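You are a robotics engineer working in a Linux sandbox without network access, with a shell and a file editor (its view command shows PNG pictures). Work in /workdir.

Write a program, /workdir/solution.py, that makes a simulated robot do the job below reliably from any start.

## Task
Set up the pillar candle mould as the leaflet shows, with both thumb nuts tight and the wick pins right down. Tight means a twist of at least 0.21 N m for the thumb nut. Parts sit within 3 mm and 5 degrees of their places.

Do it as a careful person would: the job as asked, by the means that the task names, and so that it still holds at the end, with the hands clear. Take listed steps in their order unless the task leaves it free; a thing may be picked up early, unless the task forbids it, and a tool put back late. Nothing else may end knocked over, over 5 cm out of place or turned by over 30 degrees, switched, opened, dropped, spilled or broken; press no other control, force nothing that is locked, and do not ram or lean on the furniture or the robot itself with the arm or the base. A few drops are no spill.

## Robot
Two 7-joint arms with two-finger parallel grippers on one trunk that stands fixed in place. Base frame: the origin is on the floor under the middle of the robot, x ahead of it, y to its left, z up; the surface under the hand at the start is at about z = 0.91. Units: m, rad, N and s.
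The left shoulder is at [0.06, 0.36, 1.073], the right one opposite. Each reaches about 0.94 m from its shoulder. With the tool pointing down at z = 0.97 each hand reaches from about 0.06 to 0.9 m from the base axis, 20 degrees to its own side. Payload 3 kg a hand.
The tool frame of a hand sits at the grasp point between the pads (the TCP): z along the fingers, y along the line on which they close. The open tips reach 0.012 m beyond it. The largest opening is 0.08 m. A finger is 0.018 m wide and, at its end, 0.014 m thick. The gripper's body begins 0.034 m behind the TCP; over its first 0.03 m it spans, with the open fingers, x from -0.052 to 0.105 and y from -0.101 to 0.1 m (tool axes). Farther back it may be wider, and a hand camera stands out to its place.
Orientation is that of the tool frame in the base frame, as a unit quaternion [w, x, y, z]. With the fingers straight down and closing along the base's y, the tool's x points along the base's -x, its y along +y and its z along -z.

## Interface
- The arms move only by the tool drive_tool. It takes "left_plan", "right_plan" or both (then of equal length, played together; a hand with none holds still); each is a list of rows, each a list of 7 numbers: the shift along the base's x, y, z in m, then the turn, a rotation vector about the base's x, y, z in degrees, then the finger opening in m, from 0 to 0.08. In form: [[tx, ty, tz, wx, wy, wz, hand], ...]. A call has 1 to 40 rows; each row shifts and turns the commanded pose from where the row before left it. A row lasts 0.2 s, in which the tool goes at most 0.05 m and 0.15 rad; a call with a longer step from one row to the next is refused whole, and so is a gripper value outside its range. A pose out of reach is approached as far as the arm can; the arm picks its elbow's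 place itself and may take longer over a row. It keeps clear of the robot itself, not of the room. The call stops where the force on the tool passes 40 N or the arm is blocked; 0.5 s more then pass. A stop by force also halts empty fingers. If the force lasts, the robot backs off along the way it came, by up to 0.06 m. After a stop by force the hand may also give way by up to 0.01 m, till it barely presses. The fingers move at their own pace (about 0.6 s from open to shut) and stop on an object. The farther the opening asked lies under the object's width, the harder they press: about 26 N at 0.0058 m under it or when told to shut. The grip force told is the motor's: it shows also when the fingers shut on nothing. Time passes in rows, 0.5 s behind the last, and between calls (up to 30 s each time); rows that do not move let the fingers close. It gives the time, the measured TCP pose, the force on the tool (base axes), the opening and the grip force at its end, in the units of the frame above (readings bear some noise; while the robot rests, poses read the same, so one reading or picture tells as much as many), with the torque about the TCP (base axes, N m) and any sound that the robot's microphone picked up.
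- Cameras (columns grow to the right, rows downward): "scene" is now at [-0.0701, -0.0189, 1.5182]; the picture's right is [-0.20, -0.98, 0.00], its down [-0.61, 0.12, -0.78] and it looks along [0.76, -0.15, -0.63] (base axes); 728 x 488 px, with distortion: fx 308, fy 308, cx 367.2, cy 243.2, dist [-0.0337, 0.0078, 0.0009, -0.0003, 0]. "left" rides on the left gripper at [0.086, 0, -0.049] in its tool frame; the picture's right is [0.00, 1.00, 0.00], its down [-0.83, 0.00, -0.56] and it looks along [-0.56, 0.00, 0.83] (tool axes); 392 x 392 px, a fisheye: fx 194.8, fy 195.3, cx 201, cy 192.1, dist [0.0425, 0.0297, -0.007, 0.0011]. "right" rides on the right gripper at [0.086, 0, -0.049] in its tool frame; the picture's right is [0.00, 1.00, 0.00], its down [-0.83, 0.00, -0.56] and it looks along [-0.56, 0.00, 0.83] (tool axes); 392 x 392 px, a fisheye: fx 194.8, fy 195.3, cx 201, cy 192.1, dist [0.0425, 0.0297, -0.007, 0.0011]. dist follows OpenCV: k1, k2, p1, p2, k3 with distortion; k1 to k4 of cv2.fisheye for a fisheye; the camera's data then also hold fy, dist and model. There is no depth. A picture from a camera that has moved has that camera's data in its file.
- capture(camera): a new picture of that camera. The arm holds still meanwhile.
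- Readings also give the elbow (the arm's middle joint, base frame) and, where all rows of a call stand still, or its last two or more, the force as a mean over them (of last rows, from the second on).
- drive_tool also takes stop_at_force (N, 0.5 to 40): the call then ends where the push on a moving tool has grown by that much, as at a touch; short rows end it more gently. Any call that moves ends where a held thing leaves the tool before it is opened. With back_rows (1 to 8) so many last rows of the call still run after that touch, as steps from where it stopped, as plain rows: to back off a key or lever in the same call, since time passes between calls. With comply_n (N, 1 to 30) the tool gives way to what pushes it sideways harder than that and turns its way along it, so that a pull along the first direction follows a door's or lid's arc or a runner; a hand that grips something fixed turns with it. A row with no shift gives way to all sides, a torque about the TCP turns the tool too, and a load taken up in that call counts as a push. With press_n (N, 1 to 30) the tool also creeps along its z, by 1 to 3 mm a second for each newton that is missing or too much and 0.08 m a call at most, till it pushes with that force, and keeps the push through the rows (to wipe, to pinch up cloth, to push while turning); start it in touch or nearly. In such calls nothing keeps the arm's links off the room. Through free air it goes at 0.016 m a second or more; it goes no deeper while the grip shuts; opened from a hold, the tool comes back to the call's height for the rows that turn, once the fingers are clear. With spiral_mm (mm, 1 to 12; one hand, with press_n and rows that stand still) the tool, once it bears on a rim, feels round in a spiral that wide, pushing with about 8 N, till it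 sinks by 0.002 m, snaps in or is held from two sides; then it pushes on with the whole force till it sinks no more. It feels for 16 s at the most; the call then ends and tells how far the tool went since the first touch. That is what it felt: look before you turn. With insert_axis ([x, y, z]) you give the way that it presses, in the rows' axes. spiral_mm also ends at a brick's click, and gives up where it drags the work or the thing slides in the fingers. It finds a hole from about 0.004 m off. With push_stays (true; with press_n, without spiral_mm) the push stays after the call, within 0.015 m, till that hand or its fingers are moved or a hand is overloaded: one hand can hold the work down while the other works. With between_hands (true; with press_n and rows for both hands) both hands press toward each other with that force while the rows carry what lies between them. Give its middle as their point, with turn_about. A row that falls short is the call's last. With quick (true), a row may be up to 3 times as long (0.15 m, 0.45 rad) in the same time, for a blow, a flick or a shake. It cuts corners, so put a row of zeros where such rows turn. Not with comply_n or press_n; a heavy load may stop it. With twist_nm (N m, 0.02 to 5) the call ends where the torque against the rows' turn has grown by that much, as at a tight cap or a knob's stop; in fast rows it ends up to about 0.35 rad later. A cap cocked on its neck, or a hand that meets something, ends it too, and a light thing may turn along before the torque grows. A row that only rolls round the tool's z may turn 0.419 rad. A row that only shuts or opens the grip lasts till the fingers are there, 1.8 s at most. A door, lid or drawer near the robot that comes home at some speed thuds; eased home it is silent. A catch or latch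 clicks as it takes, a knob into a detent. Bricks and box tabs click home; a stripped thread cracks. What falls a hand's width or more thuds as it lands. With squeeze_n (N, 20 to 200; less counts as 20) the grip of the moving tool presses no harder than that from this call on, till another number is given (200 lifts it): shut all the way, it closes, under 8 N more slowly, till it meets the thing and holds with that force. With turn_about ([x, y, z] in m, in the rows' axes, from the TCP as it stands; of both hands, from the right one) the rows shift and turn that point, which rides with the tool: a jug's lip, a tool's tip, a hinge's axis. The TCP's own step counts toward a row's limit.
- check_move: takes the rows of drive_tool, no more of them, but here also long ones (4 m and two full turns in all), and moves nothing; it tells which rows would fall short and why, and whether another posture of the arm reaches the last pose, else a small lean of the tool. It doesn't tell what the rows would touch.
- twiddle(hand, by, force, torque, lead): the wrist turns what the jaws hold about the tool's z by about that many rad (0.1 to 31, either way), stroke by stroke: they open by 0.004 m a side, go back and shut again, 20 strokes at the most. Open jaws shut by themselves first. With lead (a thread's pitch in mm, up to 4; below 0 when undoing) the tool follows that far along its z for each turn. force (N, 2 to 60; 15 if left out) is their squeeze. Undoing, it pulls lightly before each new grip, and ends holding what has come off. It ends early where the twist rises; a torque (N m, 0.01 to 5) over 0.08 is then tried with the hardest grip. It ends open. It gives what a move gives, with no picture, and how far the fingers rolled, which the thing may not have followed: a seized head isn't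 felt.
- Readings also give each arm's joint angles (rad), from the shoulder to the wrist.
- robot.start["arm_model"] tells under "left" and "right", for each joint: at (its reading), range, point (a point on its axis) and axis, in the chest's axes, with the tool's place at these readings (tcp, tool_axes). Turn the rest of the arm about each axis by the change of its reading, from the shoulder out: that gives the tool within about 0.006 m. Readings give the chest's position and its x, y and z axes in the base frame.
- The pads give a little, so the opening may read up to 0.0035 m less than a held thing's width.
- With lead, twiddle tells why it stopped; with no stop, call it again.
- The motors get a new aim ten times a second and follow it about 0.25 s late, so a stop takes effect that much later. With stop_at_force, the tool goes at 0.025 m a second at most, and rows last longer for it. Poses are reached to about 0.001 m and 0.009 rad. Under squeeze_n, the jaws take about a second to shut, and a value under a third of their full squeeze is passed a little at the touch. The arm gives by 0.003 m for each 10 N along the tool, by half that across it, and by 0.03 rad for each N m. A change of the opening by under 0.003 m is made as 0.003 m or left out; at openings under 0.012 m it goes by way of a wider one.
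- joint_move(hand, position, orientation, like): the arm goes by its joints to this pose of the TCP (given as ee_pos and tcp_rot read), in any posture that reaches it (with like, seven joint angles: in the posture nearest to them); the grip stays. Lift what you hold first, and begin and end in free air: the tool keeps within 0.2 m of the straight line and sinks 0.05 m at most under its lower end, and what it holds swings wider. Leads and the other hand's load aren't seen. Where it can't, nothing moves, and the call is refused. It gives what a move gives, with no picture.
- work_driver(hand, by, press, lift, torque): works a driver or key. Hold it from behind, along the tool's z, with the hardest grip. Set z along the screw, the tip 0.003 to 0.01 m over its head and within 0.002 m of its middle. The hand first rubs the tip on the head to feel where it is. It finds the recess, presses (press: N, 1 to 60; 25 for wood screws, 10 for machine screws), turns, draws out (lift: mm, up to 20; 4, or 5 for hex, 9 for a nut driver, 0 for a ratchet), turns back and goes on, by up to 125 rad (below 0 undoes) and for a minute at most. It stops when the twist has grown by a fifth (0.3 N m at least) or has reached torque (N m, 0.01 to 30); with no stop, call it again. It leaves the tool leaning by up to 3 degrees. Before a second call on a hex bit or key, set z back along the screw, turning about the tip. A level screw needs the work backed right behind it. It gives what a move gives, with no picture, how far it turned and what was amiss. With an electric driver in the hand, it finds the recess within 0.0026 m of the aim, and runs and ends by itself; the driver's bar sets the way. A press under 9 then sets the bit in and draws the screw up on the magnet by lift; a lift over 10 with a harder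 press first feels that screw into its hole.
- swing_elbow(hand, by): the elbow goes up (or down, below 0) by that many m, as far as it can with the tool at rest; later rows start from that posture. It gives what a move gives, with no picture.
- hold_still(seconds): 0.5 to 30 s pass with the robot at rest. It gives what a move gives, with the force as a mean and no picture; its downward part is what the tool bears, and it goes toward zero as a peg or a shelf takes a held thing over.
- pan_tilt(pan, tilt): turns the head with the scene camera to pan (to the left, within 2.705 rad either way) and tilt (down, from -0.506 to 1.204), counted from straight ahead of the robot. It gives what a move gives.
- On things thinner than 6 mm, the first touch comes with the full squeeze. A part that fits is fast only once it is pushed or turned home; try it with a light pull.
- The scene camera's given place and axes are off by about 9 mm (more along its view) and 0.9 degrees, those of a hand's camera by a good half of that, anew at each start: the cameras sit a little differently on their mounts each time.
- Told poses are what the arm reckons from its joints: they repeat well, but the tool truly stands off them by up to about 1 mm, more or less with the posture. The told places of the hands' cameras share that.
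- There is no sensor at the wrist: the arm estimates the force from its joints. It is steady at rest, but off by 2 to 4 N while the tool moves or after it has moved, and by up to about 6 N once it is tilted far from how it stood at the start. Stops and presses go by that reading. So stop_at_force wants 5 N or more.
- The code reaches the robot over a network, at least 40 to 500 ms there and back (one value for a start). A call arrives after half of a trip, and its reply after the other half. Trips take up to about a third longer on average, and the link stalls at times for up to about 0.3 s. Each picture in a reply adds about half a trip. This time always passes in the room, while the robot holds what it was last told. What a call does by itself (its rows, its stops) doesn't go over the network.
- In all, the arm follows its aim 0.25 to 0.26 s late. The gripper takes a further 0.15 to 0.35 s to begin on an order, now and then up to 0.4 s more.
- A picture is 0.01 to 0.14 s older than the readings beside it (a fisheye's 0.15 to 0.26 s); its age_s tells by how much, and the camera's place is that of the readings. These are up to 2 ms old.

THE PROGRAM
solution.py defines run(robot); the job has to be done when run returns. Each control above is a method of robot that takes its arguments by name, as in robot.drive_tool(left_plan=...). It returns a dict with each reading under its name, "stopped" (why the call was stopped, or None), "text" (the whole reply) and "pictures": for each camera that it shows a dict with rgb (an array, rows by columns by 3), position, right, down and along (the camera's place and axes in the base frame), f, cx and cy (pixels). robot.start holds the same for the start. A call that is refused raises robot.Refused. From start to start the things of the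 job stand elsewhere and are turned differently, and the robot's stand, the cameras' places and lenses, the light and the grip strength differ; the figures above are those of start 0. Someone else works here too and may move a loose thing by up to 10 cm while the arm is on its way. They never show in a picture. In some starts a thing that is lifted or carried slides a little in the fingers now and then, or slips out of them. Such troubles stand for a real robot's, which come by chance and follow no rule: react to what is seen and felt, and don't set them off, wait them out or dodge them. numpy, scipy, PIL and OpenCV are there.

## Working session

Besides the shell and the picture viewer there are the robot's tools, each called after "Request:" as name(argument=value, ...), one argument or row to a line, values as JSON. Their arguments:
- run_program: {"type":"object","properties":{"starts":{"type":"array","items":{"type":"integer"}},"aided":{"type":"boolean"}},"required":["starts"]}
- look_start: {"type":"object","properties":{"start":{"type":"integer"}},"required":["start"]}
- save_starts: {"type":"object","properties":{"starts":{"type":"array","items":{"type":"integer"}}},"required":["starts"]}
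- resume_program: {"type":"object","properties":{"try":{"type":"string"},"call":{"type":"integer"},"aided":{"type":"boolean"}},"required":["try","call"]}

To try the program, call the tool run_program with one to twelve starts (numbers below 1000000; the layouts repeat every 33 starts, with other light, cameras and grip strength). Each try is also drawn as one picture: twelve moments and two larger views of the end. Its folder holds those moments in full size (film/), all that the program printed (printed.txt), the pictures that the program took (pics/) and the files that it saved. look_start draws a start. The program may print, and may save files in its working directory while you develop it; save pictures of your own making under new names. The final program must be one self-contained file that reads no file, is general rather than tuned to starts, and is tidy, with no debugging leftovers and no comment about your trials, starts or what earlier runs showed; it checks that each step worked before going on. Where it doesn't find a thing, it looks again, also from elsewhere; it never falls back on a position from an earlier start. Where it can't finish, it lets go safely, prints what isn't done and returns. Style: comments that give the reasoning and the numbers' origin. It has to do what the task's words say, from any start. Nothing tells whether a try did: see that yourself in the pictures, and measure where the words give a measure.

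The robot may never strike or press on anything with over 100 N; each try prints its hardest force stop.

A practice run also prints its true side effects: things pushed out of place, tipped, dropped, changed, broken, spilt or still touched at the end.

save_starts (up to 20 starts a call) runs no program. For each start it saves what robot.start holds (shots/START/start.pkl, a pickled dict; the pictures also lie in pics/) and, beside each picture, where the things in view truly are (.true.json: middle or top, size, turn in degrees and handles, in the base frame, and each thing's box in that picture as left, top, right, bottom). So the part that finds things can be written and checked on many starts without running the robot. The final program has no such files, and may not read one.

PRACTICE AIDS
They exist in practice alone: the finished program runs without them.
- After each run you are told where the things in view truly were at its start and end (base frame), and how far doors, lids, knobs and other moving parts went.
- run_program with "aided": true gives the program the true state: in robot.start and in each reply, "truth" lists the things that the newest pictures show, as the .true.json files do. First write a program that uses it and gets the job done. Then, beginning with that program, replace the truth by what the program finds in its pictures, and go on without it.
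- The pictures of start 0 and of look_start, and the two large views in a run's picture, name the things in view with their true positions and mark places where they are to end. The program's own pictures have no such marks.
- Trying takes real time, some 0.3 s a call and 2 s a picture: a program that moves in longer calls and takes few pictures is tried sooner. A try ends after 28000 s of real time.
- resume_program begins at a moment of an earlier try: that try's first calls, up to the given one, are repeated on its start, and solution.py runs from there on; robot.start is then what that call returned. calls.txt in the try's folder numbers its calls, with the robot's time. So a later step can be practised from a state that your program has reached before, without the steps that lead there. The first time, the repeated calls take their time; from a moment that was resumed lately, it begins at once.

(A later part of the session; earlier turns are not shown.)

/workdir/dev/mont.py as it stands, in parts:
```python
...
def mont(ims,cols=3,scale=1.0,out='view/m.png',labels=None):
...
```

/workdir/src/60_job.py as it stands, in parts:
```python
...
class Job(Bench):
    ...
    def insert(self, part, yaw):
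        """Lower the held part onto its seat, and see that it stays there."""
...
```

Request:
run_program(
  starts=[262,263,264,265,266,267,268,269,270,271,272,273],
)

```text
start 262: the program ran to its end; ended at 947 s after 618 calls; force stops 0; side effects: none; picture: runs/037_start262/film.png
truly, at the start (base frame, m): mould plate middle [0.717, -0.199, 0.978], turned 93.0 degrees; red silicone cone middle [0.608, -0.196, 0.922], turned -67.0 degrees; narrow mould tube middle [0.726, -0.02, 0.95], turned 15.0 degrees; yellow silicone cone middle [0.889, 0.101, 0.922], turned -116.0 degrees; medium mould tube middle [0.572, 0.112, 0.95], turned 18.0 degrees; blue silicone cone middle [0.579, -0.007, 0.922], turned -150.0 degrees; wide mould tube middle [0.721, 0.082, 0.95], turned 59.0 degrees; clamp bar middle [0.533, -0.208, 0.916], turned -91.0 degrees; wick pin middle [0.708, -0.385, 0.977], turned -24.0 degrees; wick pin middle [0.688, -0.431, 0.977], turned -24.0 degrees; wick pin middle [0.671, -0.469, 0.977], turned -24.0 degrees; thumb nut middle [0.603, -0.276, 0.917], turned 113.0 degrees; thumb nut middle [0.588, -0.501, 0.917], turned -42.0 degrees; pin holder middle [0.689, -0.429, 0.932], turned -114.0 degrees
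truly, at the end (base frame, m): mould plate middle [0.715, -0.2, 0.978], turned 94.0 degrees; red silicone cone middle [0.719, -0.264, 0.934], turned -70.0 degrees; narrow mould tube middle [0.719, -0.264, 0.976], turned -40.0 degrees; yellow silicone cone middle [0.715, -0.2, 0.934], turned -47.0 degrees; medium mould tube middle [0.715, -0.2, 0.976], turned -10.0 degrees; blue silicone cone middle [0.711, -0.136, 0.934], turned 73.0 degrees; wide mould tube middle [0.711, -0.135, 0.976], turned 165.0 degrees; clamp bar middle [0.715, -0.2, 1.022], turned -87.0 degrees; wick pin middle [0.719, -0.264, 0.987], turned 108.0 degrees; wick pin middle [0.716, -0.2, 0.987], turned 93.0 degrees; wick pin middle [0.712, -0.136, 0.987], turned 119.0 degrees; thumb nut middle [0.722, -0.306, 1.035], turned 114.0 degrees; thumb nut middle [0.709, -0.094, 1.035], turned -41.0 degrees
truly, parts that move: sink unit cupboard door turns from 0 (shut) to 94 (open) degrees: 0 at the start, 0 to 0 on the way, 0 at the end
The nuts hold 0.43 and 0.40 N m.
The mould is set up.

start 263: the program ran to its end; ended at 1136 s after 653 calls; force stops 0; side effects: none; picture: runs/037_start263/film.png
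truly, at the start (base frame, m): mould plate middle [0.675, -0.231, 0.978], turned -82.0 degrees; red silicone cone middle [0.786, -0.205, 0.922], turned 145.0 degrees; narrow mould tube middle [0.668, 0.086, 0.95], turned -159.0 degrees; yellow silicone cone middle [0.864, 0.077, 0.922], turned 42.0 degrees; medium mould tube middle [0.768, 0.082, 0.95], turned -25.0 degrees; blue silicone cone middle [0.598, -0.034, 0.922], turned 27.0 degrees; wide mould tube middle [0.774, -0.018, 0.95], turned 160.0 degrees; clamp bar middle [0.545, -0.265, 0.916], turned 76.0 degrees; wick pin middle [0.741, -0.419, 0.977], turned -23.0 degrees; wick pin middle [0.722, -0.464, 0.977], turned -23.0 degrees; wick pin middle [0.706, -0.503, 0.977], turned -23.0 degrees; thumb nut middle [0.534, -0.448, 0.917], turned 25.0 degrees; thumb nut middle [0.595, -0.588, 0.917], turned -110.0 degrees; pin holder middle [0.723, -0.463, 0.932], turned -113.0 degrees
truly, at the end (base frame, m): mould plate middle [0.673, -0.232, 0.978], turned -81.0 degrees; red silicone cone middle [0.663, -0.169, 0.934], turned -37.0 degrees; narrow mould tube middle [0.663, -0.169, 0.976], turned 35.0 degrees; yellow silicone cone middle [0.674, -0.233, 0.934], turned -40.0 degrees; medium mould tube middle [0.674, -0.233, 0.976], turned -6.0 degrees; blue silicone cone middle [0.683, -0.296, 0.934], turned 33.0 degrees; wide mould tube middle [0.683, -0.296, 0.976], turned 32.0 degrees; clamp bar middle [0.673, -0.233, 1.022], turned 99.0 degrees; wick pin middle [0.664, -0.169, 0.987], turned 99.0 degrees; wick pin middle [0.674, -0.233, 0.987], turned 99.0 degrees; wick pin middle [0.683, -0.297, 0.987], turned 99.0 degrees; thumb nut middle [0.689, -0.337, 1.035], turned 27.0 degrees; thumb nut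 middle [0.657, -0.128, 1.035], turned -67.0 degrees
truly, parts that move: sink unit cupboard door turns from 0 (shut) to 94 (open) degrees: 0 at the start, 0 to 0 on the way, 0 at the end
The nuts hold 0.40 and 0.34 N m.
The mould is set up.

start 264: the program ran to its end; ended at 941 s after 612 calls; force stops 0; side effects: none; picture: runs/037_start264/film.png
truly, at the start (base frame, m): mould plate middle [0.707, -0.177, 0.978], turned -96.0 degrees; red silicone cone middle [0.725, 0.17, 0.922], turned 115.0 degrees; narrow mould tube middle [0.634, 0.141, 0.95], turned 48.0 degrees; yellow silicone cone middle [0.754, 0.007, 0.922], turned 139.0 degrees; medium mould tube middle [0.842, 0.121, 0.95], turned 163.0 degrees; blue silicone cone middle [0.509, -0.082, 0.922], turned -25.0 degrees; wide mould tube middle [0.629, 0.037, 0.95], turned 69.0 degrees; clamp bar middle [0.499, -0.267, 0.916], turned -90.0 degrees; wick pin middle [0.715, -0.397, 0.977], turned 14.0 degrees; wick pin middle [0.727, -0.445, 0.977], turned 14.0 degrees; wick pin middle [0.737, -0.486, 0.977], turned 14.0 degrees; thumb nut middle [0.605, -0.255, 0.917], turned 113.0 degrees; thumb nut middle [0.578, -0.441, 0.917], turned 129.0 degrees; pin holder middle [0.726, -0.443, 0.932], turned -76.0 degrees
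truly, at the end (base frame, m): mould plate middle [0.709, -0.177, 0.978], turned -96.0 degrees; red silicone cone middle [0.716, -0.114, 0.934], turned -158.0 degrees; narrow mould tube middle [0.717, -0.114, 0.976], turned -152.0 degrees; yellow silicone cone middle [0.71, -0.177, 0.934], turned 71.0 degrees; medium mould tube middle [0.71, -0.177, 0.976], turned -105.0 degrees; blue silicone cone middle [0.703, -0.241, 0.934], turned -50.0 degrees; wide mould tube middle [0.703, -0.241, 0.976], turned 45.0 degrees; clamp bar middle [0.71, -0.178, 1.022], turned -96.0 degrees; wick pin middle [0.71, -0.178, 0.987], turned 83.0 degrees; wick pin middle [0.717, -0.114, 0.987], turned 84.0 degrees; wick pin middle [0.703, -0.241, 0.987], turned 84.0 degrees; thumb nut middle [0.698, -0.283, 1.035], turned 127.0 degrees; thumb nut middle [0.721, -0.072, 1.035], turned 161.0 degrees
truly, parts that move: sink unit cupboard door turns from 0 (shut) to 94 (open) degrees: 0 at the start, 0 to 0 on the way, 0 at the end
The nuts hold 0.45 and 0.44 N m.
The mould is set up.

start 265: the program ran to its end; ended at 981 s after 644 calls; force stops 0; side effects: none; picture: runs/037_start265/film.png
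truly, at the start (base frame, m): mould plate middle [0.754, -0.173, 0.978], turned 100.0 degrees; red silicone cone middle [0.638, -0.242, 0.922], turned -32.0 degrees; narrow mould tube middle [0.594, -0.034, 0.95], turned 119.0 degrees; yellow silicone cone middle [0.801, 0.036, 0.922], turned 37.0 degrees; medium mould tube middle [0.812, 0.119, 0.95], turned -114.0 degrees; blue silicone cone middle [0.688, 0.069, 0.922], turned 96.0 degrees; wide mould tube middle [0.633, -0.144, 0.95], turned 161.0 degrees; clamp bar middle [0.525, -0.21, 0.916], turned -98.0 degrees; wick pin middle [0.763, -0.364, 0.977], turned 2.0 degrees; wick pin middle [0.765, -0.413, 0.977], turned 2.0 degrees; wick pin middle [0.766, -0.456, 0.977], turned 2.0 degrees; thumb nut middle [0.693, -0.38, 0.917], turned -26.0 degrees; thumb nut middle [0.543, -0.4, 0.917], turned -101.0 degrees; pin holder middle [0.765, -0.412, 0.932], turned -88.0 degrees
truly, at the end (base frame, m): mould plate middle [0.755, -0.175, 0.978], turned 99.0 degrees; red silicone cone middle [0.765, -0.238, 0.934], turned -27.0 degrees; narrow mould tube middle [0.765, -0.238, 0.976], turned 101.0 degrees; yellow silicone cone middle [0.755, -0.175, 0.934], turned 126.0 degrees; medium mould tube middle [0.755, -0.176, 0.976], turned -40.0 degrees; blue silicone cone middle [0.746, -0.112, 0.934], turned -80.0 degrees; wide mould tube middle [0.746, -0.112, 0.976], turned 63.0 degrees; clamp bar middle [0.755, -0.175, 1.022], turned -81.0 degrees; wick pin middle [0.746, -0.111, 0.987], turned -81.0 degrees; wick pin middle [0.765, -0.238, 0.987], turned -60.0 degrees; wick pin middle [0.755, -0.175, 0.987], turned -81.0 degrees; thumb nut middle [0.739, -0.07, 1.035], turned 13.0 degrees; thumb nut middle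 [0.771, -0.279, 1.035], turned -84.0 degrees
truly, parts that move: sink unit cupboard door turns from 0 (shut) to 94 (open) degrees: 0 at the start, 0 to 0 on the way, 0 at the end
Trying again: the wide tube is not where it was.
The nuts hold 0.44 and 0.32 N m.
The mould is set up.

start 266: the program ran to its end; ended at 1059 s after 694 calls; force stops 0; side effects: none; picture: runs/037_start266/film.png
truly, at the start (base frame, m): mould plate middle [0.646, -0.159, 0.978], turned -73.0 degrees; red silicone cone middle [0.787, -0.258, 0.922], turned 56.0 degrees; narrow mould tube middle [0.767, -0.073, 0.95], turned -150.0 degrees; yellow silicone cone middle [0.83, 0.119, 0.922], turned -94.0 degrees; medium mould tube middle [0.655, 0.137, 0.95], turned 91.0 degrees; blue silicone cone middle [0.519, -0.016, 0.922], turned -9.0 degrees; wide mould tube middle [0.698, 0.028, 0.95], turned -10.0 degrees; clamp bar middle [0.512, -0.446, 0.916], turned 94.0 degrees; wick pin middle [0.678, -0.372, 0.977], turned 7.0 degrees; wick pin middle [0.684, -0.421, 0.977], turned 7.0 degrees; wick pin middle [0.689, -0.463, 0.977], turned 7.0 degrees; thumb nut middle [0.524, -0.288, 0.917], turned 15.0 degrees; thumb nut middle [0.577, -0.354, 0.917], turned -16.0 degrees; pin holder middle [0.684, -0.419, 0.932], turned -83.0 degrees
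truly, at the end (base frame, m): mould plate middle [0.646, -0.159, 0.978], turned -73.0 degrees; red silicone cone middle [0.627, -0.098, 0.934], turned -40.0 degrees; narrow mould tube middle [0.627, -0.098, 0.976], turned 53.0 degrees; yellow silicone cone middle [0.645, -0.16, 0.934], turned -9.0 degrees; medium mould tube middle [0.645, -0.16, 0.976], turned -6.0 degrees; blue silicone cone middle [0.664, -0.22, 0.934], turned -26.0 degrees; wide mould tube middle [0.665, -0.22, 0.976], turned -52.0 degrees; clamp bar middle [0.646, -0.159, 1.022], turned 107.0 degrees; wick pin middle [0.627, -0.098, 0.987], turned 107.0 degrees; wick pin middle [0.646, -0.16, 0.987], turned 107.0 degrees; wick pin middle [0.665, -0.221, 0.987], turned 107.0 degrees; thumb nut middle [0.676, -0.261, 1.035], turned -7.0 degrees; thumb nut middle [0.615, -0.058, 1.035], turned 28.0 degrees; pin holder middle [0.684, -0.418, 0.932], turned -82.0 degrees
truly, parts that move: sink unit cupboard door turns from 0 (shut) to 94 (open) degrees: 0 at the start, 0 to 0 on the way, 0 at the end
The nuts hold 0.59 and 0.59 N m.
The mould is set up.

start 267: the program ran to its end; ended at 1025 s after 633 calls; force stops 0; side effects: none; picture: runs/037_start267/film.png
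truly, at the start (base frame, m): mould plate middle [0.649, -0.193, 0.978], turned -91.0 degrees; red silicone cone middle [0.8, 0.037, 0.922], turned -22.0 degrees; narrow mould tube middle [0.875, -0.007, 0.95], turned 170.0 degrees; yellow silicone cone middle [0.558, 0.135, 0.922], turned 21.0 degrees; medium mould tube middle [0.654, -0.02, 0.95], turned -176.0 degrees; blue silicone cone middle [0.549, 0.0, 0.922], turned 153.0 degrees; wide mould tube middle [0.75, -0.194, 0.95], turned -152.0 degrees; clamp bar middle [0.54, -0.202, 0.916], turned 77.0 degrees; wick pin middle [0.727, -0.363, 0.977], turned 17.0 degrees; wick pin middle [0.742, -0.41, 0.977], turned 17.0 degrees; wick pin middle [0.755, -0.451, 0.977], turned 17.0 degrees; thumb nut middle [0.612, -0.399, 0.917], turned 37.0 degrees; thumb nut middle [0.595, -0.52, 0.917], turned -143.0 degrees; pin holder middle [0.742, -0.409, 0.932], turned -73.0 degrees
truly, at the end (base frame, m): mould plate middle [0.652, -0.192, 0.978], turned -93.0 degrees; red silicone cone middle [0.655, -0.127, 0.934], turned 86.0 degrees; narrow mould tube middle [0.656, -0.127, 0.976], turned 169.0 degrees; yellow silicone cone middle [0.652, -0.192, 0.934], turned -34.0 degrees; medium mould tube middle [0.652, -0.192, 0.976], turned -171.0 degrees; blue silicone cone middle [0.649, -0.256, 0.934], turned 94.0 degrees; wide mould tube middle [0.648, -0.256, 0.976], turned -133.0 degrees; clamp bar middle [0.653, -0.192, 1.022], turned 87.0 degrees; wick pin middle [0.65, -0.256, 0.987], turned 87.0 degrees; wick pin middle [0.656, -0.128, 0.987], turned 88.0 degrees; wick pin middle [0.653, -0.192, 0.987], turned 88.0 degrees; thumb nut middle [0.657, -0.086, 1.035], turned 43.0 degrees; thumb nut middle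 [0.647, -0.298, 1.035], turned -131.0 degrees
truly, parts that move: sink unit cupboard door turns from 0 (shut) to 94 (open) degrees: 0 at the start, 0 to 0 on the way, 0 at the end
The nuts hold 0.59 and 0.47 N m.
The mould is set up.

start 268: the program ran to its end; ended at 1105 s after 737 calls; force stops 0; side effects: none; picture: runs/037_start268/film.png
truly, at the start (base frame, m): mould plate middle [0.702, -0.189, 0.978], turned 121.0 degrees; red silicone cone middle [0.666, 0.046, 0.922], turned 126.0 degrees; narrow mould tube middle [0.849, 0.094, 0.95], turned 164.0 degrees; yellow silicone cone middle [0.751, 0.056, 0.922], turned 142.0 degrees; medium mould tube middle [0.536, 0.169, 0.95], turned -44.0 degrees; blue silicone cone middle [0.528, 0.004, 0.922], turned 159.0 degrees; wide mould tube middle [0.668, 0.133, 0.95], turned -170.0 degrees; clamp bar middle [0.52, -0.219, 0.916], turned -87.0 degrees; wick pin middle [0.629, -0.361, 0.977], turned 0.0 degrees; wick pin middle [0.629, -0.411, 0.977], turned 0.0 degrees; wick pin middle [0.63, -0.453, 0.977], turned 0.0 degrees; thumb nut middle [0.566, -0.417, 0.917], turned 4.0 degrees; thumb nut middle [0.554, -0.506, 0.917], turned 163.0 degrees; pin holder middle [0.629, -0.409, 0.932], turned -90.0 degrees
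truly, at the end (base frame, m): mould plate middle [0.703, -0.19, 0.978], turned 121.0 degrees; red silicone cone middle [0.736, -0.245, 0.934], turned -102.0 degrees; narrow mould tube middle [0.736, -0.246, 0.976], turned -72.0 degrees; yellow silicone cone middle [0.702, -0.191, 0.934], turned 49.0 degrees; medium mould tube middle [0.703, -0.191, 0.976], turned -65.0 degrees; blue silicone cone middle [0.669, -0.136, 0.934], turned 49.0 degrees; wide mould tube middle [0.669, -0.136, 0.976], turned -1.0 degrees; clamp bar middle [0.702, -0.19, 1.022], turned -59.0 degrees; wick pin middle [0.702, -0.19, 0.987], turned 121.0 degrees; wick pin middle [0.669, -0.135, 0.987], turned 121.0 degrees; wick pin middle [0.736, -0.246, 0.987], turned 121.0 degrees; thumb nut middle [0.648, -0.1, 1.035], turned 55.0 degrees; thumb nut middle [0.757, -0.281, 1.035], turned 176.0 degrees; pin holder middle [0.629, -0.409, 0.932], turned -90.0 degrees
truly, parts that move: sink unit cupboard door turns from 0 (shut) to 94 (open) degrees: 0 at the start, 0 to 0 on the way, 0 at the end
Trying again: the medium cone slipped out of the fingers.
Trying again: the nut slipped out of the fingers.
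The nuts hold 0.38 and 0.35 N m.
The mould is set up.

start 269: the program ran to its end; ended at 1217 s after 661 calls; force stops 0; side effects: none; picture: runs/037_start269/film.png
truly, at the start (base frame, m): mould plate middle [0.691, -0.153, 0.978], turned 90.0 degrees; red silicone cone middle [0.762, 0.054, 0.922], turned -12.0 degrees; narrow mould tube middle [0.598, 0.104, 0.95], turned -140.0 degrees; yellow silicone cone middle [0.841, 0.078, 0.922], turned 81.0 degrees; medium mould tube middle [0.784, -0.101, 0.95], turned 65.0 degrees; blue silicone cone middle [0.578, 0.012, 0.922], turned 64.0 degrees; wide mould tube middle [0.737, 0.129, 0.95], turned -85.0 degrees; clamp bar middle [0.531, -0.192, 0.916], turned -83.0 degrees; wick pin middle [0.701, -0.391, 0.977], turned -17.0 degrees; wick pin middle [0.687, -0.439, 0.977], turned -17.0 degrees; wick pin middle [0.674, -0.479, 0.977], turned -17.0 degrees; thumb nut middle [0.668, -0.321, 0.917], turned 32.0 degrees; thumb nut middle [0.561, -0.466, 0.917], turned -111.0 degrees; pin holder middle [0.687, -0.437, 0.932], turned -107.0 degrees
truly, at the end (base frame, m): mould plate middle [0.692, -0.152, 0.978], turned 89.0 degrees; red silicone cone middle [0.691, -0.216, 0.934], turned -130.0 degrees; narrow mould tube middle [0.692, -0.216, 0.976], turned -168.0 degrees; yellow silicone cone middle [0.692, -0.152, 0.934], turned 50.0 degrees; medium mould tube middle [0.692, -0.152, 0.976], turned -1.0 degrees; blue silicone cone middle [0.693, -0.089, 0.934], turned 88.0 degrees; wide mould tube middle [0.693, -0.089, 0.976], turned 14.0 degrees; clamp bar middle [0.691, -0.152, 1.022], turned -91.0 degrees; wick pin middle [0.691, -0.216, 0.987], turned 90.0 degrees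; wick pin middle [0.691, -0.152, 0.987], turned 89.0 degrees; wick pin middle [0.692, -0.088, 0.987], turned 89.0 degrees; thumb nut middle [0.694, -0.046, 1.035], turned 20.0 degrees; thumb nut middle [0.69, -0.258, 1.035], turned -90.0 degrees; pin holder middle [0.688, -0.434, 0.932], turned -107.0 degrees
truly, parts that move: sink unit cupboard door turns from 0 (shut) to 94 (open) degrees: 0 at the start, 0 to 0 on the way, 0 at the end
Trying again: the medium cone is not where it was.
The nuts hold 0.61 and 0.44 N m.
The mould is set up.

start 270: the program ran to its end; ended at 1369 s after 530 calls; force stops 0; side effects: none; picture: runs/037_start270/film.png
truly, at the start (base frame, m): mould plate middle [0.653, -0.189, 0.978], turned -87.0 degrees; red silicone cone middle [0.772, -0.209, 0.922], turned 86.0 degrees; narrow mould tube middle [0.642, 0.07, 0.95], turned 154.0 degrees; yellow silicone cone middle [0.784, 0.097, 0.922], turned 133.0 degrees; medium mould tube middle [0.523, 0.125, 0.95], turned 148.0 degrees; blue silicone cone middle [0.561, 0.039, 0.922], turned -87.0 degrees; wide mould tube middle [0.613, 0.154, 0.95], turned -130.0 degrees; clamp bar middle [0.52, -0.163, 0.916], turned -97.0 degrees; wick pin middle [0.706, -0.374, 0.977], turned -7.0 degrees; wick pin middle [0.7, -0.423, 0.977], turned -7.0 degrees; wick pin middle [0.694, -0.465, 0.977], turned -7.0 degrees; thumb nut middle [0.519, -0.377, 0.917], turned -11.0 degrees; thumb nut middle [0.701, -0.54, 0.917], turned -42.0 degrees; pin holder middle [0.7, -0.421, 0.932], turned -97.0 degrees
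truly, at the end (base frame, m): mould plate middle [0.653, -0.189, 0.978], turned -87.0 degrees; red silicone cone middle [0.601, -0.419, 0.922], turned 111.0 degrees; narrow mould tube middle [0.642, 0.07, 0.95], turned 154.0 degrees; yellow silicone cone middle [0.784, 0.097, 0.922], turned 133.0 degrees; medium mould tube middle [0.523, 0.125, 0.95], turned 148.0 degrees; blue silicone cone middle [0.561, 0.039, 0.922], turned -87.0 degrees; wide mould tube middle [0.613, 0.154, 0.95], turned -130.0 degrees; clamp bar middle [0.52, -0.163, 0.916], turned -97.0 degrees; wick pin middle [0.706, -0.374, 0.977], turned -7.0 degrees; wick pin middle [0.7, -0.423, 0.977], turned -7.0 degrees; wick pin middle [0.694, -0.465, 0.977], turned -7.0 degrees; thumb nut middle [0.519, -0.377, 0.917], turned -11.0 degrees; thumb nut middle [0.701, -0.54, 0.917], turned -42.0 degrees
Trying again: the narrow cone slipped out of the fingers.
Trying again: the narrow cone is not where it was.
Stopping: the hand has no room to fit the narrow cone.
Not done: narrow cone, medium cone, wide cone, narrow tube, medium tube, wide tube, bar, nut, nut, pin, pin, pin, tightening the nuts

start 271: the program ran to its end; ended at 1104 s after 663 calls; force stops 0; side effects: none; picture: runs/037_start271/film.png
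truly, at the start (base frame, m): mould plate middle [0.634, -0.15, 0.978], turned 84.0 degrees; red silicone cone middle [0.766, -0.094, 0.922], turned -138.0 degrees; narrow mould tube middle [0.776, 0.006, 0.95], turned 143.0 degrees; yellow silicone cone middle [0.932, 0.071, 0.922], turned -50.0 degrees; medium mould tube middle [0.669, 0.048, 0.95], turned 70.0 degrees; blue silicone cone middle [0.567, 0.048, 0.922], turned -9.0 degrees; wide mould tube middle [0.703, 0.141, 0.95], turned -176.0 degrees; clamp bar middle [0.514, -0.202, 0.916], turned -90.0 degrees; wick pin middle [0.775, -0.296, 0.977], turned -23.0 degrees; wick pin middle [0.755, -0.342, 0.977], turned -23.0 degrees; wick pin middle [0.738, -0.38, 0.977], turned -23.0 degrees; thumb nut middle [0.603, -0.317, 0.917], turned 141.0 degrees; thumb nut middle [0.654, -0.513, 0.917], turned 147.0 degrees; pin holder middle [0.756, -0.34, 0.932], turned -113.0 degrees
truly, at the end (base frame, m): mould plate middle [0.634, -0.15, 0.978], turned 83.0 degrees; red silicone cone middle [0.627, -0.213, 0.934], turned 175.0 degrees; narrow mould tube middle [0.626, -0.213, 0.976], turned 2.0 degrees; yellow silicone cone middle [0.634, -0.15, 0.934], turned 173.0 degrees; medium mould tube middle [0.634, -0.15, 0.976], turned 36.0 degrees; blue silicone cone middle [0.641, -0.086, 0.934], turned -86.0 degrees; wide mould tube middle [0.642, -0.086, 0.976], turned 13.0 degrees; clamp bar middle [0.633, -0.149, 1.022], turned -97.0 degrees; wick pin middle [0.641, -0.086, 0.987], turned -97.0 degrees; wick pin middle [0.626, -0.213, 0.987], turned 83.0 degrees; wick pin middle [0.634, -0.149, 0.987], turned 83.0 degrees; thumb nut middle [0.621, -0.255, 1.035], turned -98.0 degrees; thumb nut middle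 [0.646, -0.044, 1.035], turned -179.0 degrees
truly, parts that move: sink unit cupboard door turns from 0 (shut) to 94 (open) degrees: 0 at the start, 0 to 0 on the way, 0 at the end
The nuts hold 0.45 and 0.48 N m.
The mould is set up.

start 272: the program ran to its end; ended at 1350 s after 805 calls; force stops 0; side effects: none; picture: runs/037_start272/film.png
truly, at the start (base frame, m): mould plate middle [0.699, -0.174, 0.978], turned 136.0 degrees; red silicone cone middle [0.633, 0.086, 0.922], turned -154.0 degrees; narrow mould tube middle [0.74, 0.0, 0.95], turned 98.0 degrees; yellow silicone cone middle [0.744, 0.115, 0.922], turned 45.0 degrees; medium mould tube middle [0.946, 0.124, 0.95], turned 165.0 degrees; blue silicone cone middle [0.657, -0.01, 0.922], turned -5.0 degrees; wide mould tube middle [0.543, 0.088, 0.95], turned 33.0 degrees; clamp bar middle [0.535, -0.155, 0.916], turned -85.0 degrees; wick pin middle [0.755, -0.36, 0.977], turned -32.0 degrees; wick pin middle [0.729, -0.402, 0.977], turned -31.0 degrees; wick pin middle [0.707, -0.439, 0.977], turned -31.0 degrees; thumb nut middle [0.6, -0.353, 0.917], turned 22.0 degrees; thumb nut middle [0.531, -0.432, 0.917], turned -96.0 degrees; pin holder middle [0.73, -0.401, 0.932], turned -121.0 degrees
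truly, at the end (base frame, m): mould plate middle [0.699, -0.177, 0.978], turned 136.0 degrees; red silicone cone middle [0.745, -0.221, 0.934], turned -96.0 degrees; narrow mould tube middle [0.745, -0.221, 0.976], turned 54.0 degrees; yellow silicone cone middle [0.699, -0.177, 0.934], turned 96.0 degrees; medium mould tube middle [0.699, -0.177, 0.976], turned -127.0 degrees; blue silicone cone middle [0.653, -0.132, 0.934], turned 117.0 degrees; wide mould tube middle [0.653, -0.132, 0.976], turned -61.0 degrees; clamp bar middle [0.699, -0.177, 1.022], turned -44.0 degrees; wick pin middle [0.745, -0.222, 0.987], turned 135.0 degrees; wick pin middle [0.653, -0.132, 0.987], turned 136.0 degrees; wick pin middle [0.699, -0.177, 0.987], turned 136.0 degrees; thumb nut middle [0.775, -0.251, 1.035], turned 45.0 degrees; thumb nut middle [0.623, -0.103, 1.035], turned -73.0 degrees
truly, parts that move: sink unit cupboard door turns from 0 (shut) to 94 (open) degrees: 0 at the start, 0 to 0 on the way, 0 at the end
Trying again: the medium cone is not where it was.
Trying again: the medium cone does not go in.
The nuts hold 0.47 and 0.37 N m.
The mould is set up.

start 273: the program ran to its end; ended at 1200 s after 653 calls; force stops 0; side effects: none; picture: runs/037_start273/film.png
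truly, at the start (base frame, m): mould plate middle [0.695, -0.197, 0.978], turned -87.0 degrees; red silicone cone middle [0.679, 0.021, 0.922], turned -116.0 degrees; narrow mould tube middle [0.503, -0.041, 0.95], turned 16.0 degrees; yellow silicone cone middle [0.779, -0.007, 0.922], turned -159.0 degrees; medium mould tube middle [0.532, 0.144, 0.95], turned -10.0 degrees; blue silicone cone middle [0.583, 0.017, 0.922], turned -162.0 degrees; wide mould tube middle [0.652, 0.17, 0.95], turned 108.0 degrees; clamp bar middle [0.537, -0.238, 0.916], turned -103.0 degrees; wick pin middle [0.767, -0.381, 0.977], turned -34.0 degrees; wick pin middle [0.739, -0.422, 0.977], turned -34.0 degrees; wick pin middle [0.716, -0.458, 0.977], turned -34.0 degrees; thumb nut middle [0.618, -0.413, 0.917], turned -159.0 degrees; thumb nut middle [0.628, -0.521, 0.917], turned 129.0 degrees; pin holder middle [0.74, -0.421, 0.932], turned -124.0 degrees
truly, at the end (base frame, m): mould plate middle [0.692, -0.197, 0.978], turned -86.0 degrees; red silicone cone middle [0.687, -0.133, 0.934], turned 114.0 degrees; narrow mould tube middle [0.687, -0.133, 0.976], turned -111.0 degrees; yellow silicone cone middle [0.692, -0.197, 0.934], turned 43.0 degrees; medium mould tube middle [0.693, -0.197, 0.976], turned -41.0 degrees; blue silicone cone middle [0.697, -0.261, 0.934], turned 180.0 degrees; wide mould tube middle [0.698, -0.262, 0.976], turned -52.0 degrees; clamp bar middle [0.693, -0.198, 1.022], turned -86.0 degrees; wick pin middle [0.692, -0.198, 0.987], turned -85.0 degrees; wick pin middle [0.698, -0.261, 0.987], turned 78.0 degrees; wick pin middle [0.688, -0.134, 0.987], turned 70.0 degrees; thumb nut middle [0.684, -0.092, 1.035], turned -121.0 degrees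; thumb nut middle [0.7, -0.303, 1.035], turned 124.0 degrees
truly, parts that move: sink unit cupboard door turns from 0 (shut) to 94 (open) degrees: 0 at the start, 0 to 0 on the way, 0 at the end
Trying again: the bar slipped out of the fingers.
Trying again: the bar slipped out of the fingers.
The nuts hold 0.55 and 0.54 N m.
The mould is set up.
```

View /workdir/runs/037_start270/film.png

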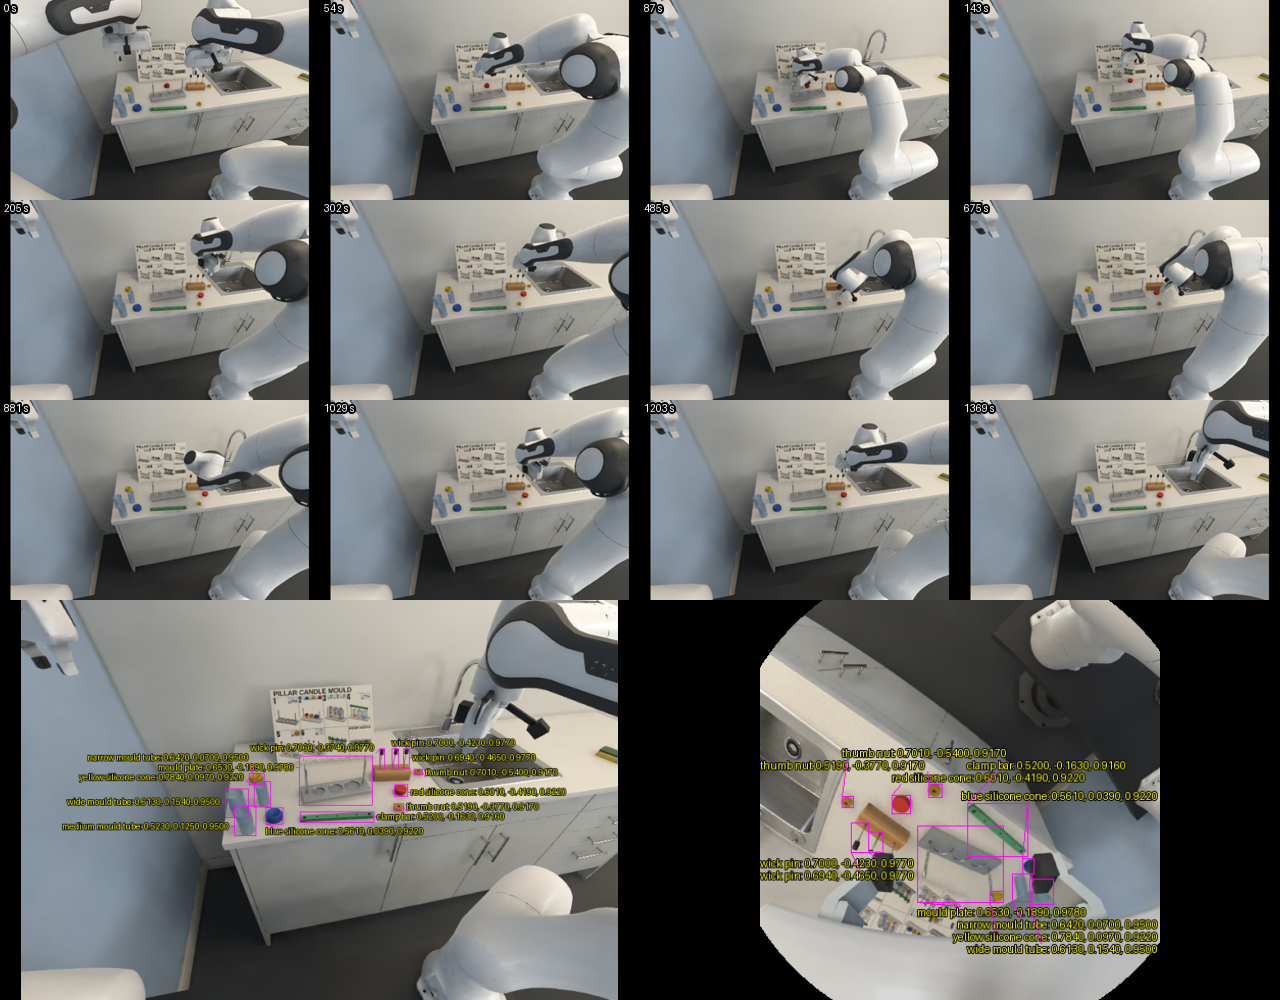

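```bash
cd /workdir && ls runs/037_start270 && ls runs/037_start270/pics | wc -l && head -c 1500 runs/037_start270/calls.txt && cat runs/037_start270/printed.txt
```

```text
calls.txt
film
film.png
pics
printed.txt
solution.py
292
1 4.2 s drive_tool
2 4.8 s capture
3 8.8 s drive_tool
4 9.3 s capture
5 15.5 s drive_tool
6 18.1 s drive_tool
7 18.6 s capture
8 21.3 s drive_tool
9 21.8 s capture
10 24.6 s drive_tool
11 25.0 s capture
12 29.3 s drive_tool
13 29.8 s capture
14 33.7 s drive_tool
15 34.1 s capture
16 36.8 s drive_tool
17 37.2 s capture
18 40.0 s drive_tool
19 40.5 s capture
20 53.5 s drive_tool
21 54.1 s capture
22 58.2 s drive_tool
23 58.7 s capture
24 63.1 s drive_tool
25 63.7 s capture
26 68.2 s drive_tool
27 68.7 s capture
28 75.6 s drive_tool
29 76.1 s capture
30 77.4 s drive_tool
31 80.2 s drive_tool
32 80.7 s capture
33 82.5 s drive_tool
34 84.0 s drive_tool
35 85.5 s drive_tool
36 87.0 s drive_tool
37 90.0 s drive_tool
38 90.5 s capture
39 92.0 s drive_tool
40 95.2 s drive_tool
41 96.5 s drive_tool
42 102.2 s drive_tool
43 102.7 s capture
44 106.9 s drive_tool
45 107.4 s capture
46 111.9 s drive_tool
47 112.3 s capture
48 116.8 s drive_tool
49 117.2 s capture
50 127.5 s drive_tool
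51 127.9 s capture
52 129.8 s drive_tool
53 134.0 s drive_tool
54 134.4 s capture
55 135.9 s drive_tool
56 140.7 s drive_tool
57 141.2 s capture
58 143.3 s drive_tool
59 148.2 s drive_tool
60 148.7 s capture
61 153.2 s drive_tool
62 157.9 s drive_tool
63 158.4 s capture
64 159.8 s drive_tool
65 162.7 s drive_tool
66 164.4 s drive_tool
67 166.0 s drive_tool
68 167.5 s drive_tool
69 169.1 s drive_tool
70 172.1 s drive_tool
71 172.5 s capture
72 174.1 s drive_tool
73 176.7 s drive_tool
74 183.5 s drive_tool
75 1Trying again: the narrow cone slipped out of the fingers.
Trying again: the narrow cone is not where it was.
Stopping: the hand has no room to fit the narrow cone.
Not done: narrow cone, medium cone, wide cone, narrow tube, medium tube, wide tube, bar, nut, nut, pin, pin, pin, tightening the nuts
```

```bash
cd /workdir && cat dev/mont.py; ls runs/037_start270/pics | head -8; awk '{print $1,$2,$4}' runs/037_start270/calls.txt | grep capture | awk '{printf "%s@%s ", $1,$2}'; cat runs/037_start270/pics/$(ls runs/037_start270/pics | grep json | sed -n 20p)
```

```text
import sys,pickle,numpy as np,cv2
def mont(ims,cols=3,scale=1.0,out='view/m.png',labels=None):
    ims=[cv2.resize(np.ascontiguousarray(i),None,fx=scale,fy=scale,interpolation=cv2.INTER_CUBIC) for i in ims]
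    h=max(i.shape[0] for i in ims); w=max(i.shape[1] for i in ims)
    rows=(len(ims)+cols-1)//cols
    W=np.zeros((rows*h,cols*w,3),np.uint8)
    for k,i in enumerate(ims):
        if i.ndim==2: i=np.dstack([i]*3)
        i=i.copy()
        if labels: cv2.putText(i,str(labels[k]),(4,14),cv2.FONT_HERSHEY_SIMPLEX,0.5,(255,0,255),1)
        W[(k//cols)*h:(k//cols)*h+i.shape[0],(k%cols)*w:(k%cols)*w+i.shape[1]]=i
    cv2.imwrite(out,W[...,::-1])
000_left.json
000_left.png
000_right.json
000_right.png
000_scene.json
000_scene.png
002_left.json
002_left.png
2@4.8 4@9.3 7@18.6 9@21.8 11@25.0 13@29.8 15@34.1 17@37.2 19@40.5 21@54.1 23@58.7 25@63.7 27@68.7 29@76.1 32@80.7 38@90.5 43@102.7 45@107.4 47@112.3 49@117.2 51@127.9 54@134.4 57@141.2 60@148.7 63@158.4 71@172.5 82@201.2 84@205.8 86@210.3 88@215.4 91@227.5 94@234.7 97@242.2 100@249.9 103@261.7 111@275.7 122@302.7 124@307.3 126@312.0 128@317.0 131@328.9 134@336.0 137@343.4 140@351.0 143@362.3 151@376.3 163@411.5 165@416.1 167@420.8 169@425.7 172@437.9 175@445.1 178@452.5 181@460.2 184@471.7 192@485.4 203@512.6 205@517.3 207@522.1 209@527.1 212@539.3 215@546.5 218@554.1 221@561.9 224@573.4 232@587.1 243@614.4 245@619.0 247@623.5 249@628.5 252@640.2 255@646.9 258@653.9 261@661.2 264@675.5 267@684.1 269@688.7 271@693.6 273@698.6 276@710.7 279@717.3 282@724.2 285@731.4 288@741.6 296@755.1 307@782.9 309@787.5 311@792.2 313@797.4 316@809.5 319@816.5 322@824.1 325@831.8 328@842.9 336@857.2 347@884.6 349@889.1 351@893.9 353@898.9 356@910.9 359@918.2 362@925.6 365@932.9 368@944.5 376@958.3 388@993.7 390@998.2 392@1003.2 394@1008.1 397@1020.2 400@1027.3 403@1034.8 406@1042.6 409@1053.8 417@1067.5 429@1102.7 431@1107.2 433@1111.8 435@1116.9 438@1129.1 441@1136.2 444@1143.5 447@1151.3 450@1162.5 458@1176.4 469@1203.8 471@1208.5 473@1213.4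 475@1218.5 478@1230.5 481@1237.6 484@1244.9 487@1252.8 490@1264.1 498@1278.0 510@1312.6 512@1317.3 514@1322.0 516@1326.9 519@1339.0 522@1346.2 525@1353.8 528@1361.6 {"position": [0.8352, -0.1935, 1.2033], "right": [0.2076, -0.9783, 0.0001], "down": [-0.9472, -0.201, 0.2498], "along": [-0.2443, -0.0519, -0.9683], "f": 194.8, "cx": 201.0, "cy": 192.1, "fy": 195.3, "dist": [0.0425, 0.0297, -0.007, 0.0011], "model": "fisheye", "age_s": 0.218}
```

```bash
cd /workdir && python3 - <<'EOF'
import sys; sys.path.insert(0,'dev')
from mont import mont
import cv2,json,glob
ids=[38,43,63,71,84,103,111,122,143,151,165,184,192,205,224,232,245,264,288,296]
ims=[];lab=[]
for i in ids:
    f=f'runs/037_start270/pics/{i:03d}_right.png'
    ims.append(cv2.imread(f)[...,::-1]); lab.append(i)
mont(ims,5,0.8,labels=lab)
EOF
```

```text
[ WARN:0@0.009] global loadsave.cpp:275 findDecoder imread_('runs/037_start270/pics/038_right.png'): can't open/read file: check file path/integrity
Traceback (most recent call last):
  File "<stdin>", line 8, in <module>
TypeError: 'NoneType' object is not subscriptable
```

View /workdir/view/m.png

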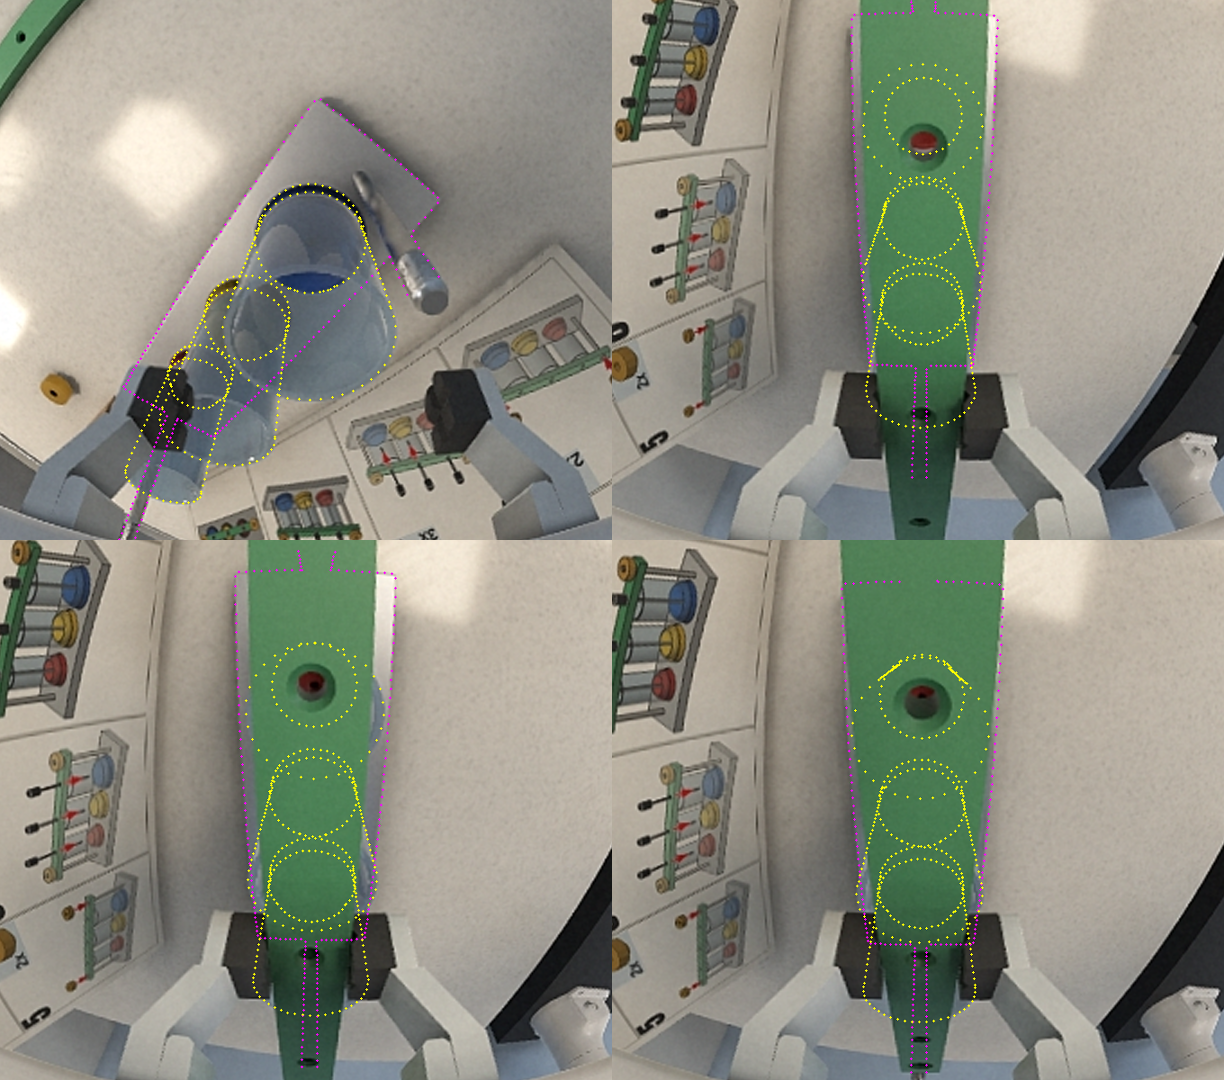

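```bash
cd /workdir && ls runs/037_start270/pics | grep png | tr '\n' ' '; cat dev/e7.py | head -60
```

```text
000_left.png 000_right.png 000_scene.png 002_left.png 005_left.png 009_right.png 012_right.png 014_right.png 017_right.png 019_right.png 022_right.png 024_right.png 027_right.png 029_right.png 032_right.png 035_right.png 039_right.png 042_right.png 050_right.png 057_right.png 059_right.png 062_right.png 064_right.png 067_right.png 070_right.png 074_right.png 078_right.png 082_right.png 092_right.png 105_right.png 108_right.png 110_right.png 112_right.png 116_right.png 119_right.png 123_right.png 126_right.png 130_right.png 139_right.png 152_right.png 154_right.png 156_right.png 158_right.png 162_right.png 165_right.png 168_right.png 172_right.png 175_right.png 184_right.png 198_right.png 200_right.png 202_right.png 204_right.png 208_right.png 211_right.png 214_right.png 218_right.png 221_right.png 230_right.png 242_right.png 244_right.png 246_right.png 248_right.png 251_right.png 255_right.png 258_right.png 261_right.png 265_right.png 273_right.png 285_right.png 287_right.png 289_right.png 291_right.png 295_right.png 298_right.png 301_right.png 304_right.png 308_right.png 311_right.png 313_right.png 315_right.png 317_right.png 320_right.png 324_right.png 327_right.png 330_right.png 333_right.png 342_right.png 353_right.png 355_right.png 358_right.png 360_right.png 363_right.png 366_right.png 369_right.png 372_right.png 376_right.png 384_right.png 396_right.png 398_right.png 400_right.png 402_right.png 405_right.png 408_right.png 411_right.png 415_right.png 418_right.png 426_right.png 439_right.png 441_right.png 443_right.png 445_right.png 448_right.png 451_right.png 455_right.png 458_right.png 461_right.png 469_right.png 482_right.png 484_right.png 486_right.png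 488_right.png 491_right.png 494_right.png 498_right.png 501_right.png 504_right.png 512_right.png 524_right.png 526_right.png 528_right.png 530_right.png 533_right.png 536_right.png 539_right.png 542_right.png 545_right.png 554_right.png 566_right.png 568_right.png 570_right.png 572_right.png 576_right.png 579_right.png 582_right.png 585_right.png import sys; B=sys.argv[1:]; sys.argv=sys.argv[:1]; __name__='x'
exec(open('dev/e4.py').read()); exec(open('dev/mont.py').read())
def draw(v,pic,things,scale=2):
    im=cv2.resize(np.ascontiguousarray(pic),None,fx=scale,fy=scale,interpolation=cv2.INTER_CUBIC)
    for t in things:
        P=v.project(t.outline(v.eye,0.004)[0])
        for x,y in P: cv2.circle(im,(int((x+.5)*scale),int((y+.5)*scale)),1,(255,0,255) if t.kind=='plate' else (255,255,0),-1)
    return im
```

```bash
cd /workdir && python3 - <<'EOF'
import sys; sys.path.insert(0,'dev')
from mont import mont
import cv2,json,glob
fs=sorted(glob.glob('runs/037_start270/pics/*_right.png'))
fs=[f for f in fs if int(f.split('/')[-1][:3])>=50]
ids=[50,57,82,92,108,119,130,139,154,165,175,184,200,211,221,230,244,255,265,273]
ims=[];lab=[]
for i in ids:
    f=f'runs/037_start270/pics/{i:03d}_right.png'
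    ims.append(cv2.imread(f)[...,::-1]); lab.append(i)
mont(ims,5,0.8,labels=lab)
EOF
cat dev/e4.py
```

```text
# offline: survey from a log's first captures, whatever the moves between them
import sys; A=sys.argv[1:]; sys.argv=sys.argv[:1]
exec(open('dev/e1.py').read()); exec(open('src/50_plan.py').read()); exec(open('src/60_job.py').read())
def load(r): return pickle.load(open(glob.glob(f'runs/{r}')[0]+'/log.pkl','rb'))
def view_at(L,i,b):
    side=L[i][1]['camera']; o=next(L[k][2] for k in range(i,-1,-1) if L[k][0]!='capture')
    return View(L[i][2]['pictures'][side],o[side+'_ee_pos'],o[side+'_width'],b.arms[side].mount)
def surveyed(r):
    L=load(r); F=type('R',(),{'start':L[0][2]}); j=Job(F)
    end=int([l for l in open(glob.glob(f'runs/{r}')[0]+'/notes.txt') if 'mounts' in l][0].split()[1][1:])
    caps=[i for i in range(end+1) if L[i][0]=='capture']
    j.tour=lambda arm,poses:[view_at(L,caps.pop(0),j) for _ in poses if caps]
    j.look_round=lambda *a:[view_at(L,i,j) for i in caps]
    j.arms['left'].go=lambda *a,**k:None
    j.survey(); return j,L
if __name__=='__main__':
  for r in A:
    NOTES.clear(); t0=time.time(); j,L=surveyed(r); T=truths(L[:30]); E={}
    for t in j.scene: E.setdefault(t.kind,[]).append(err(t,T)[1:])
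    print(r,f'{time.time()-t0:.0f}s',' '.join(f"{k}:{max(np.linalg.norm(e) for e,_ in v):.1f}" for k,v in E.items()),[n for n in NOTES if 'pin' in n])
```

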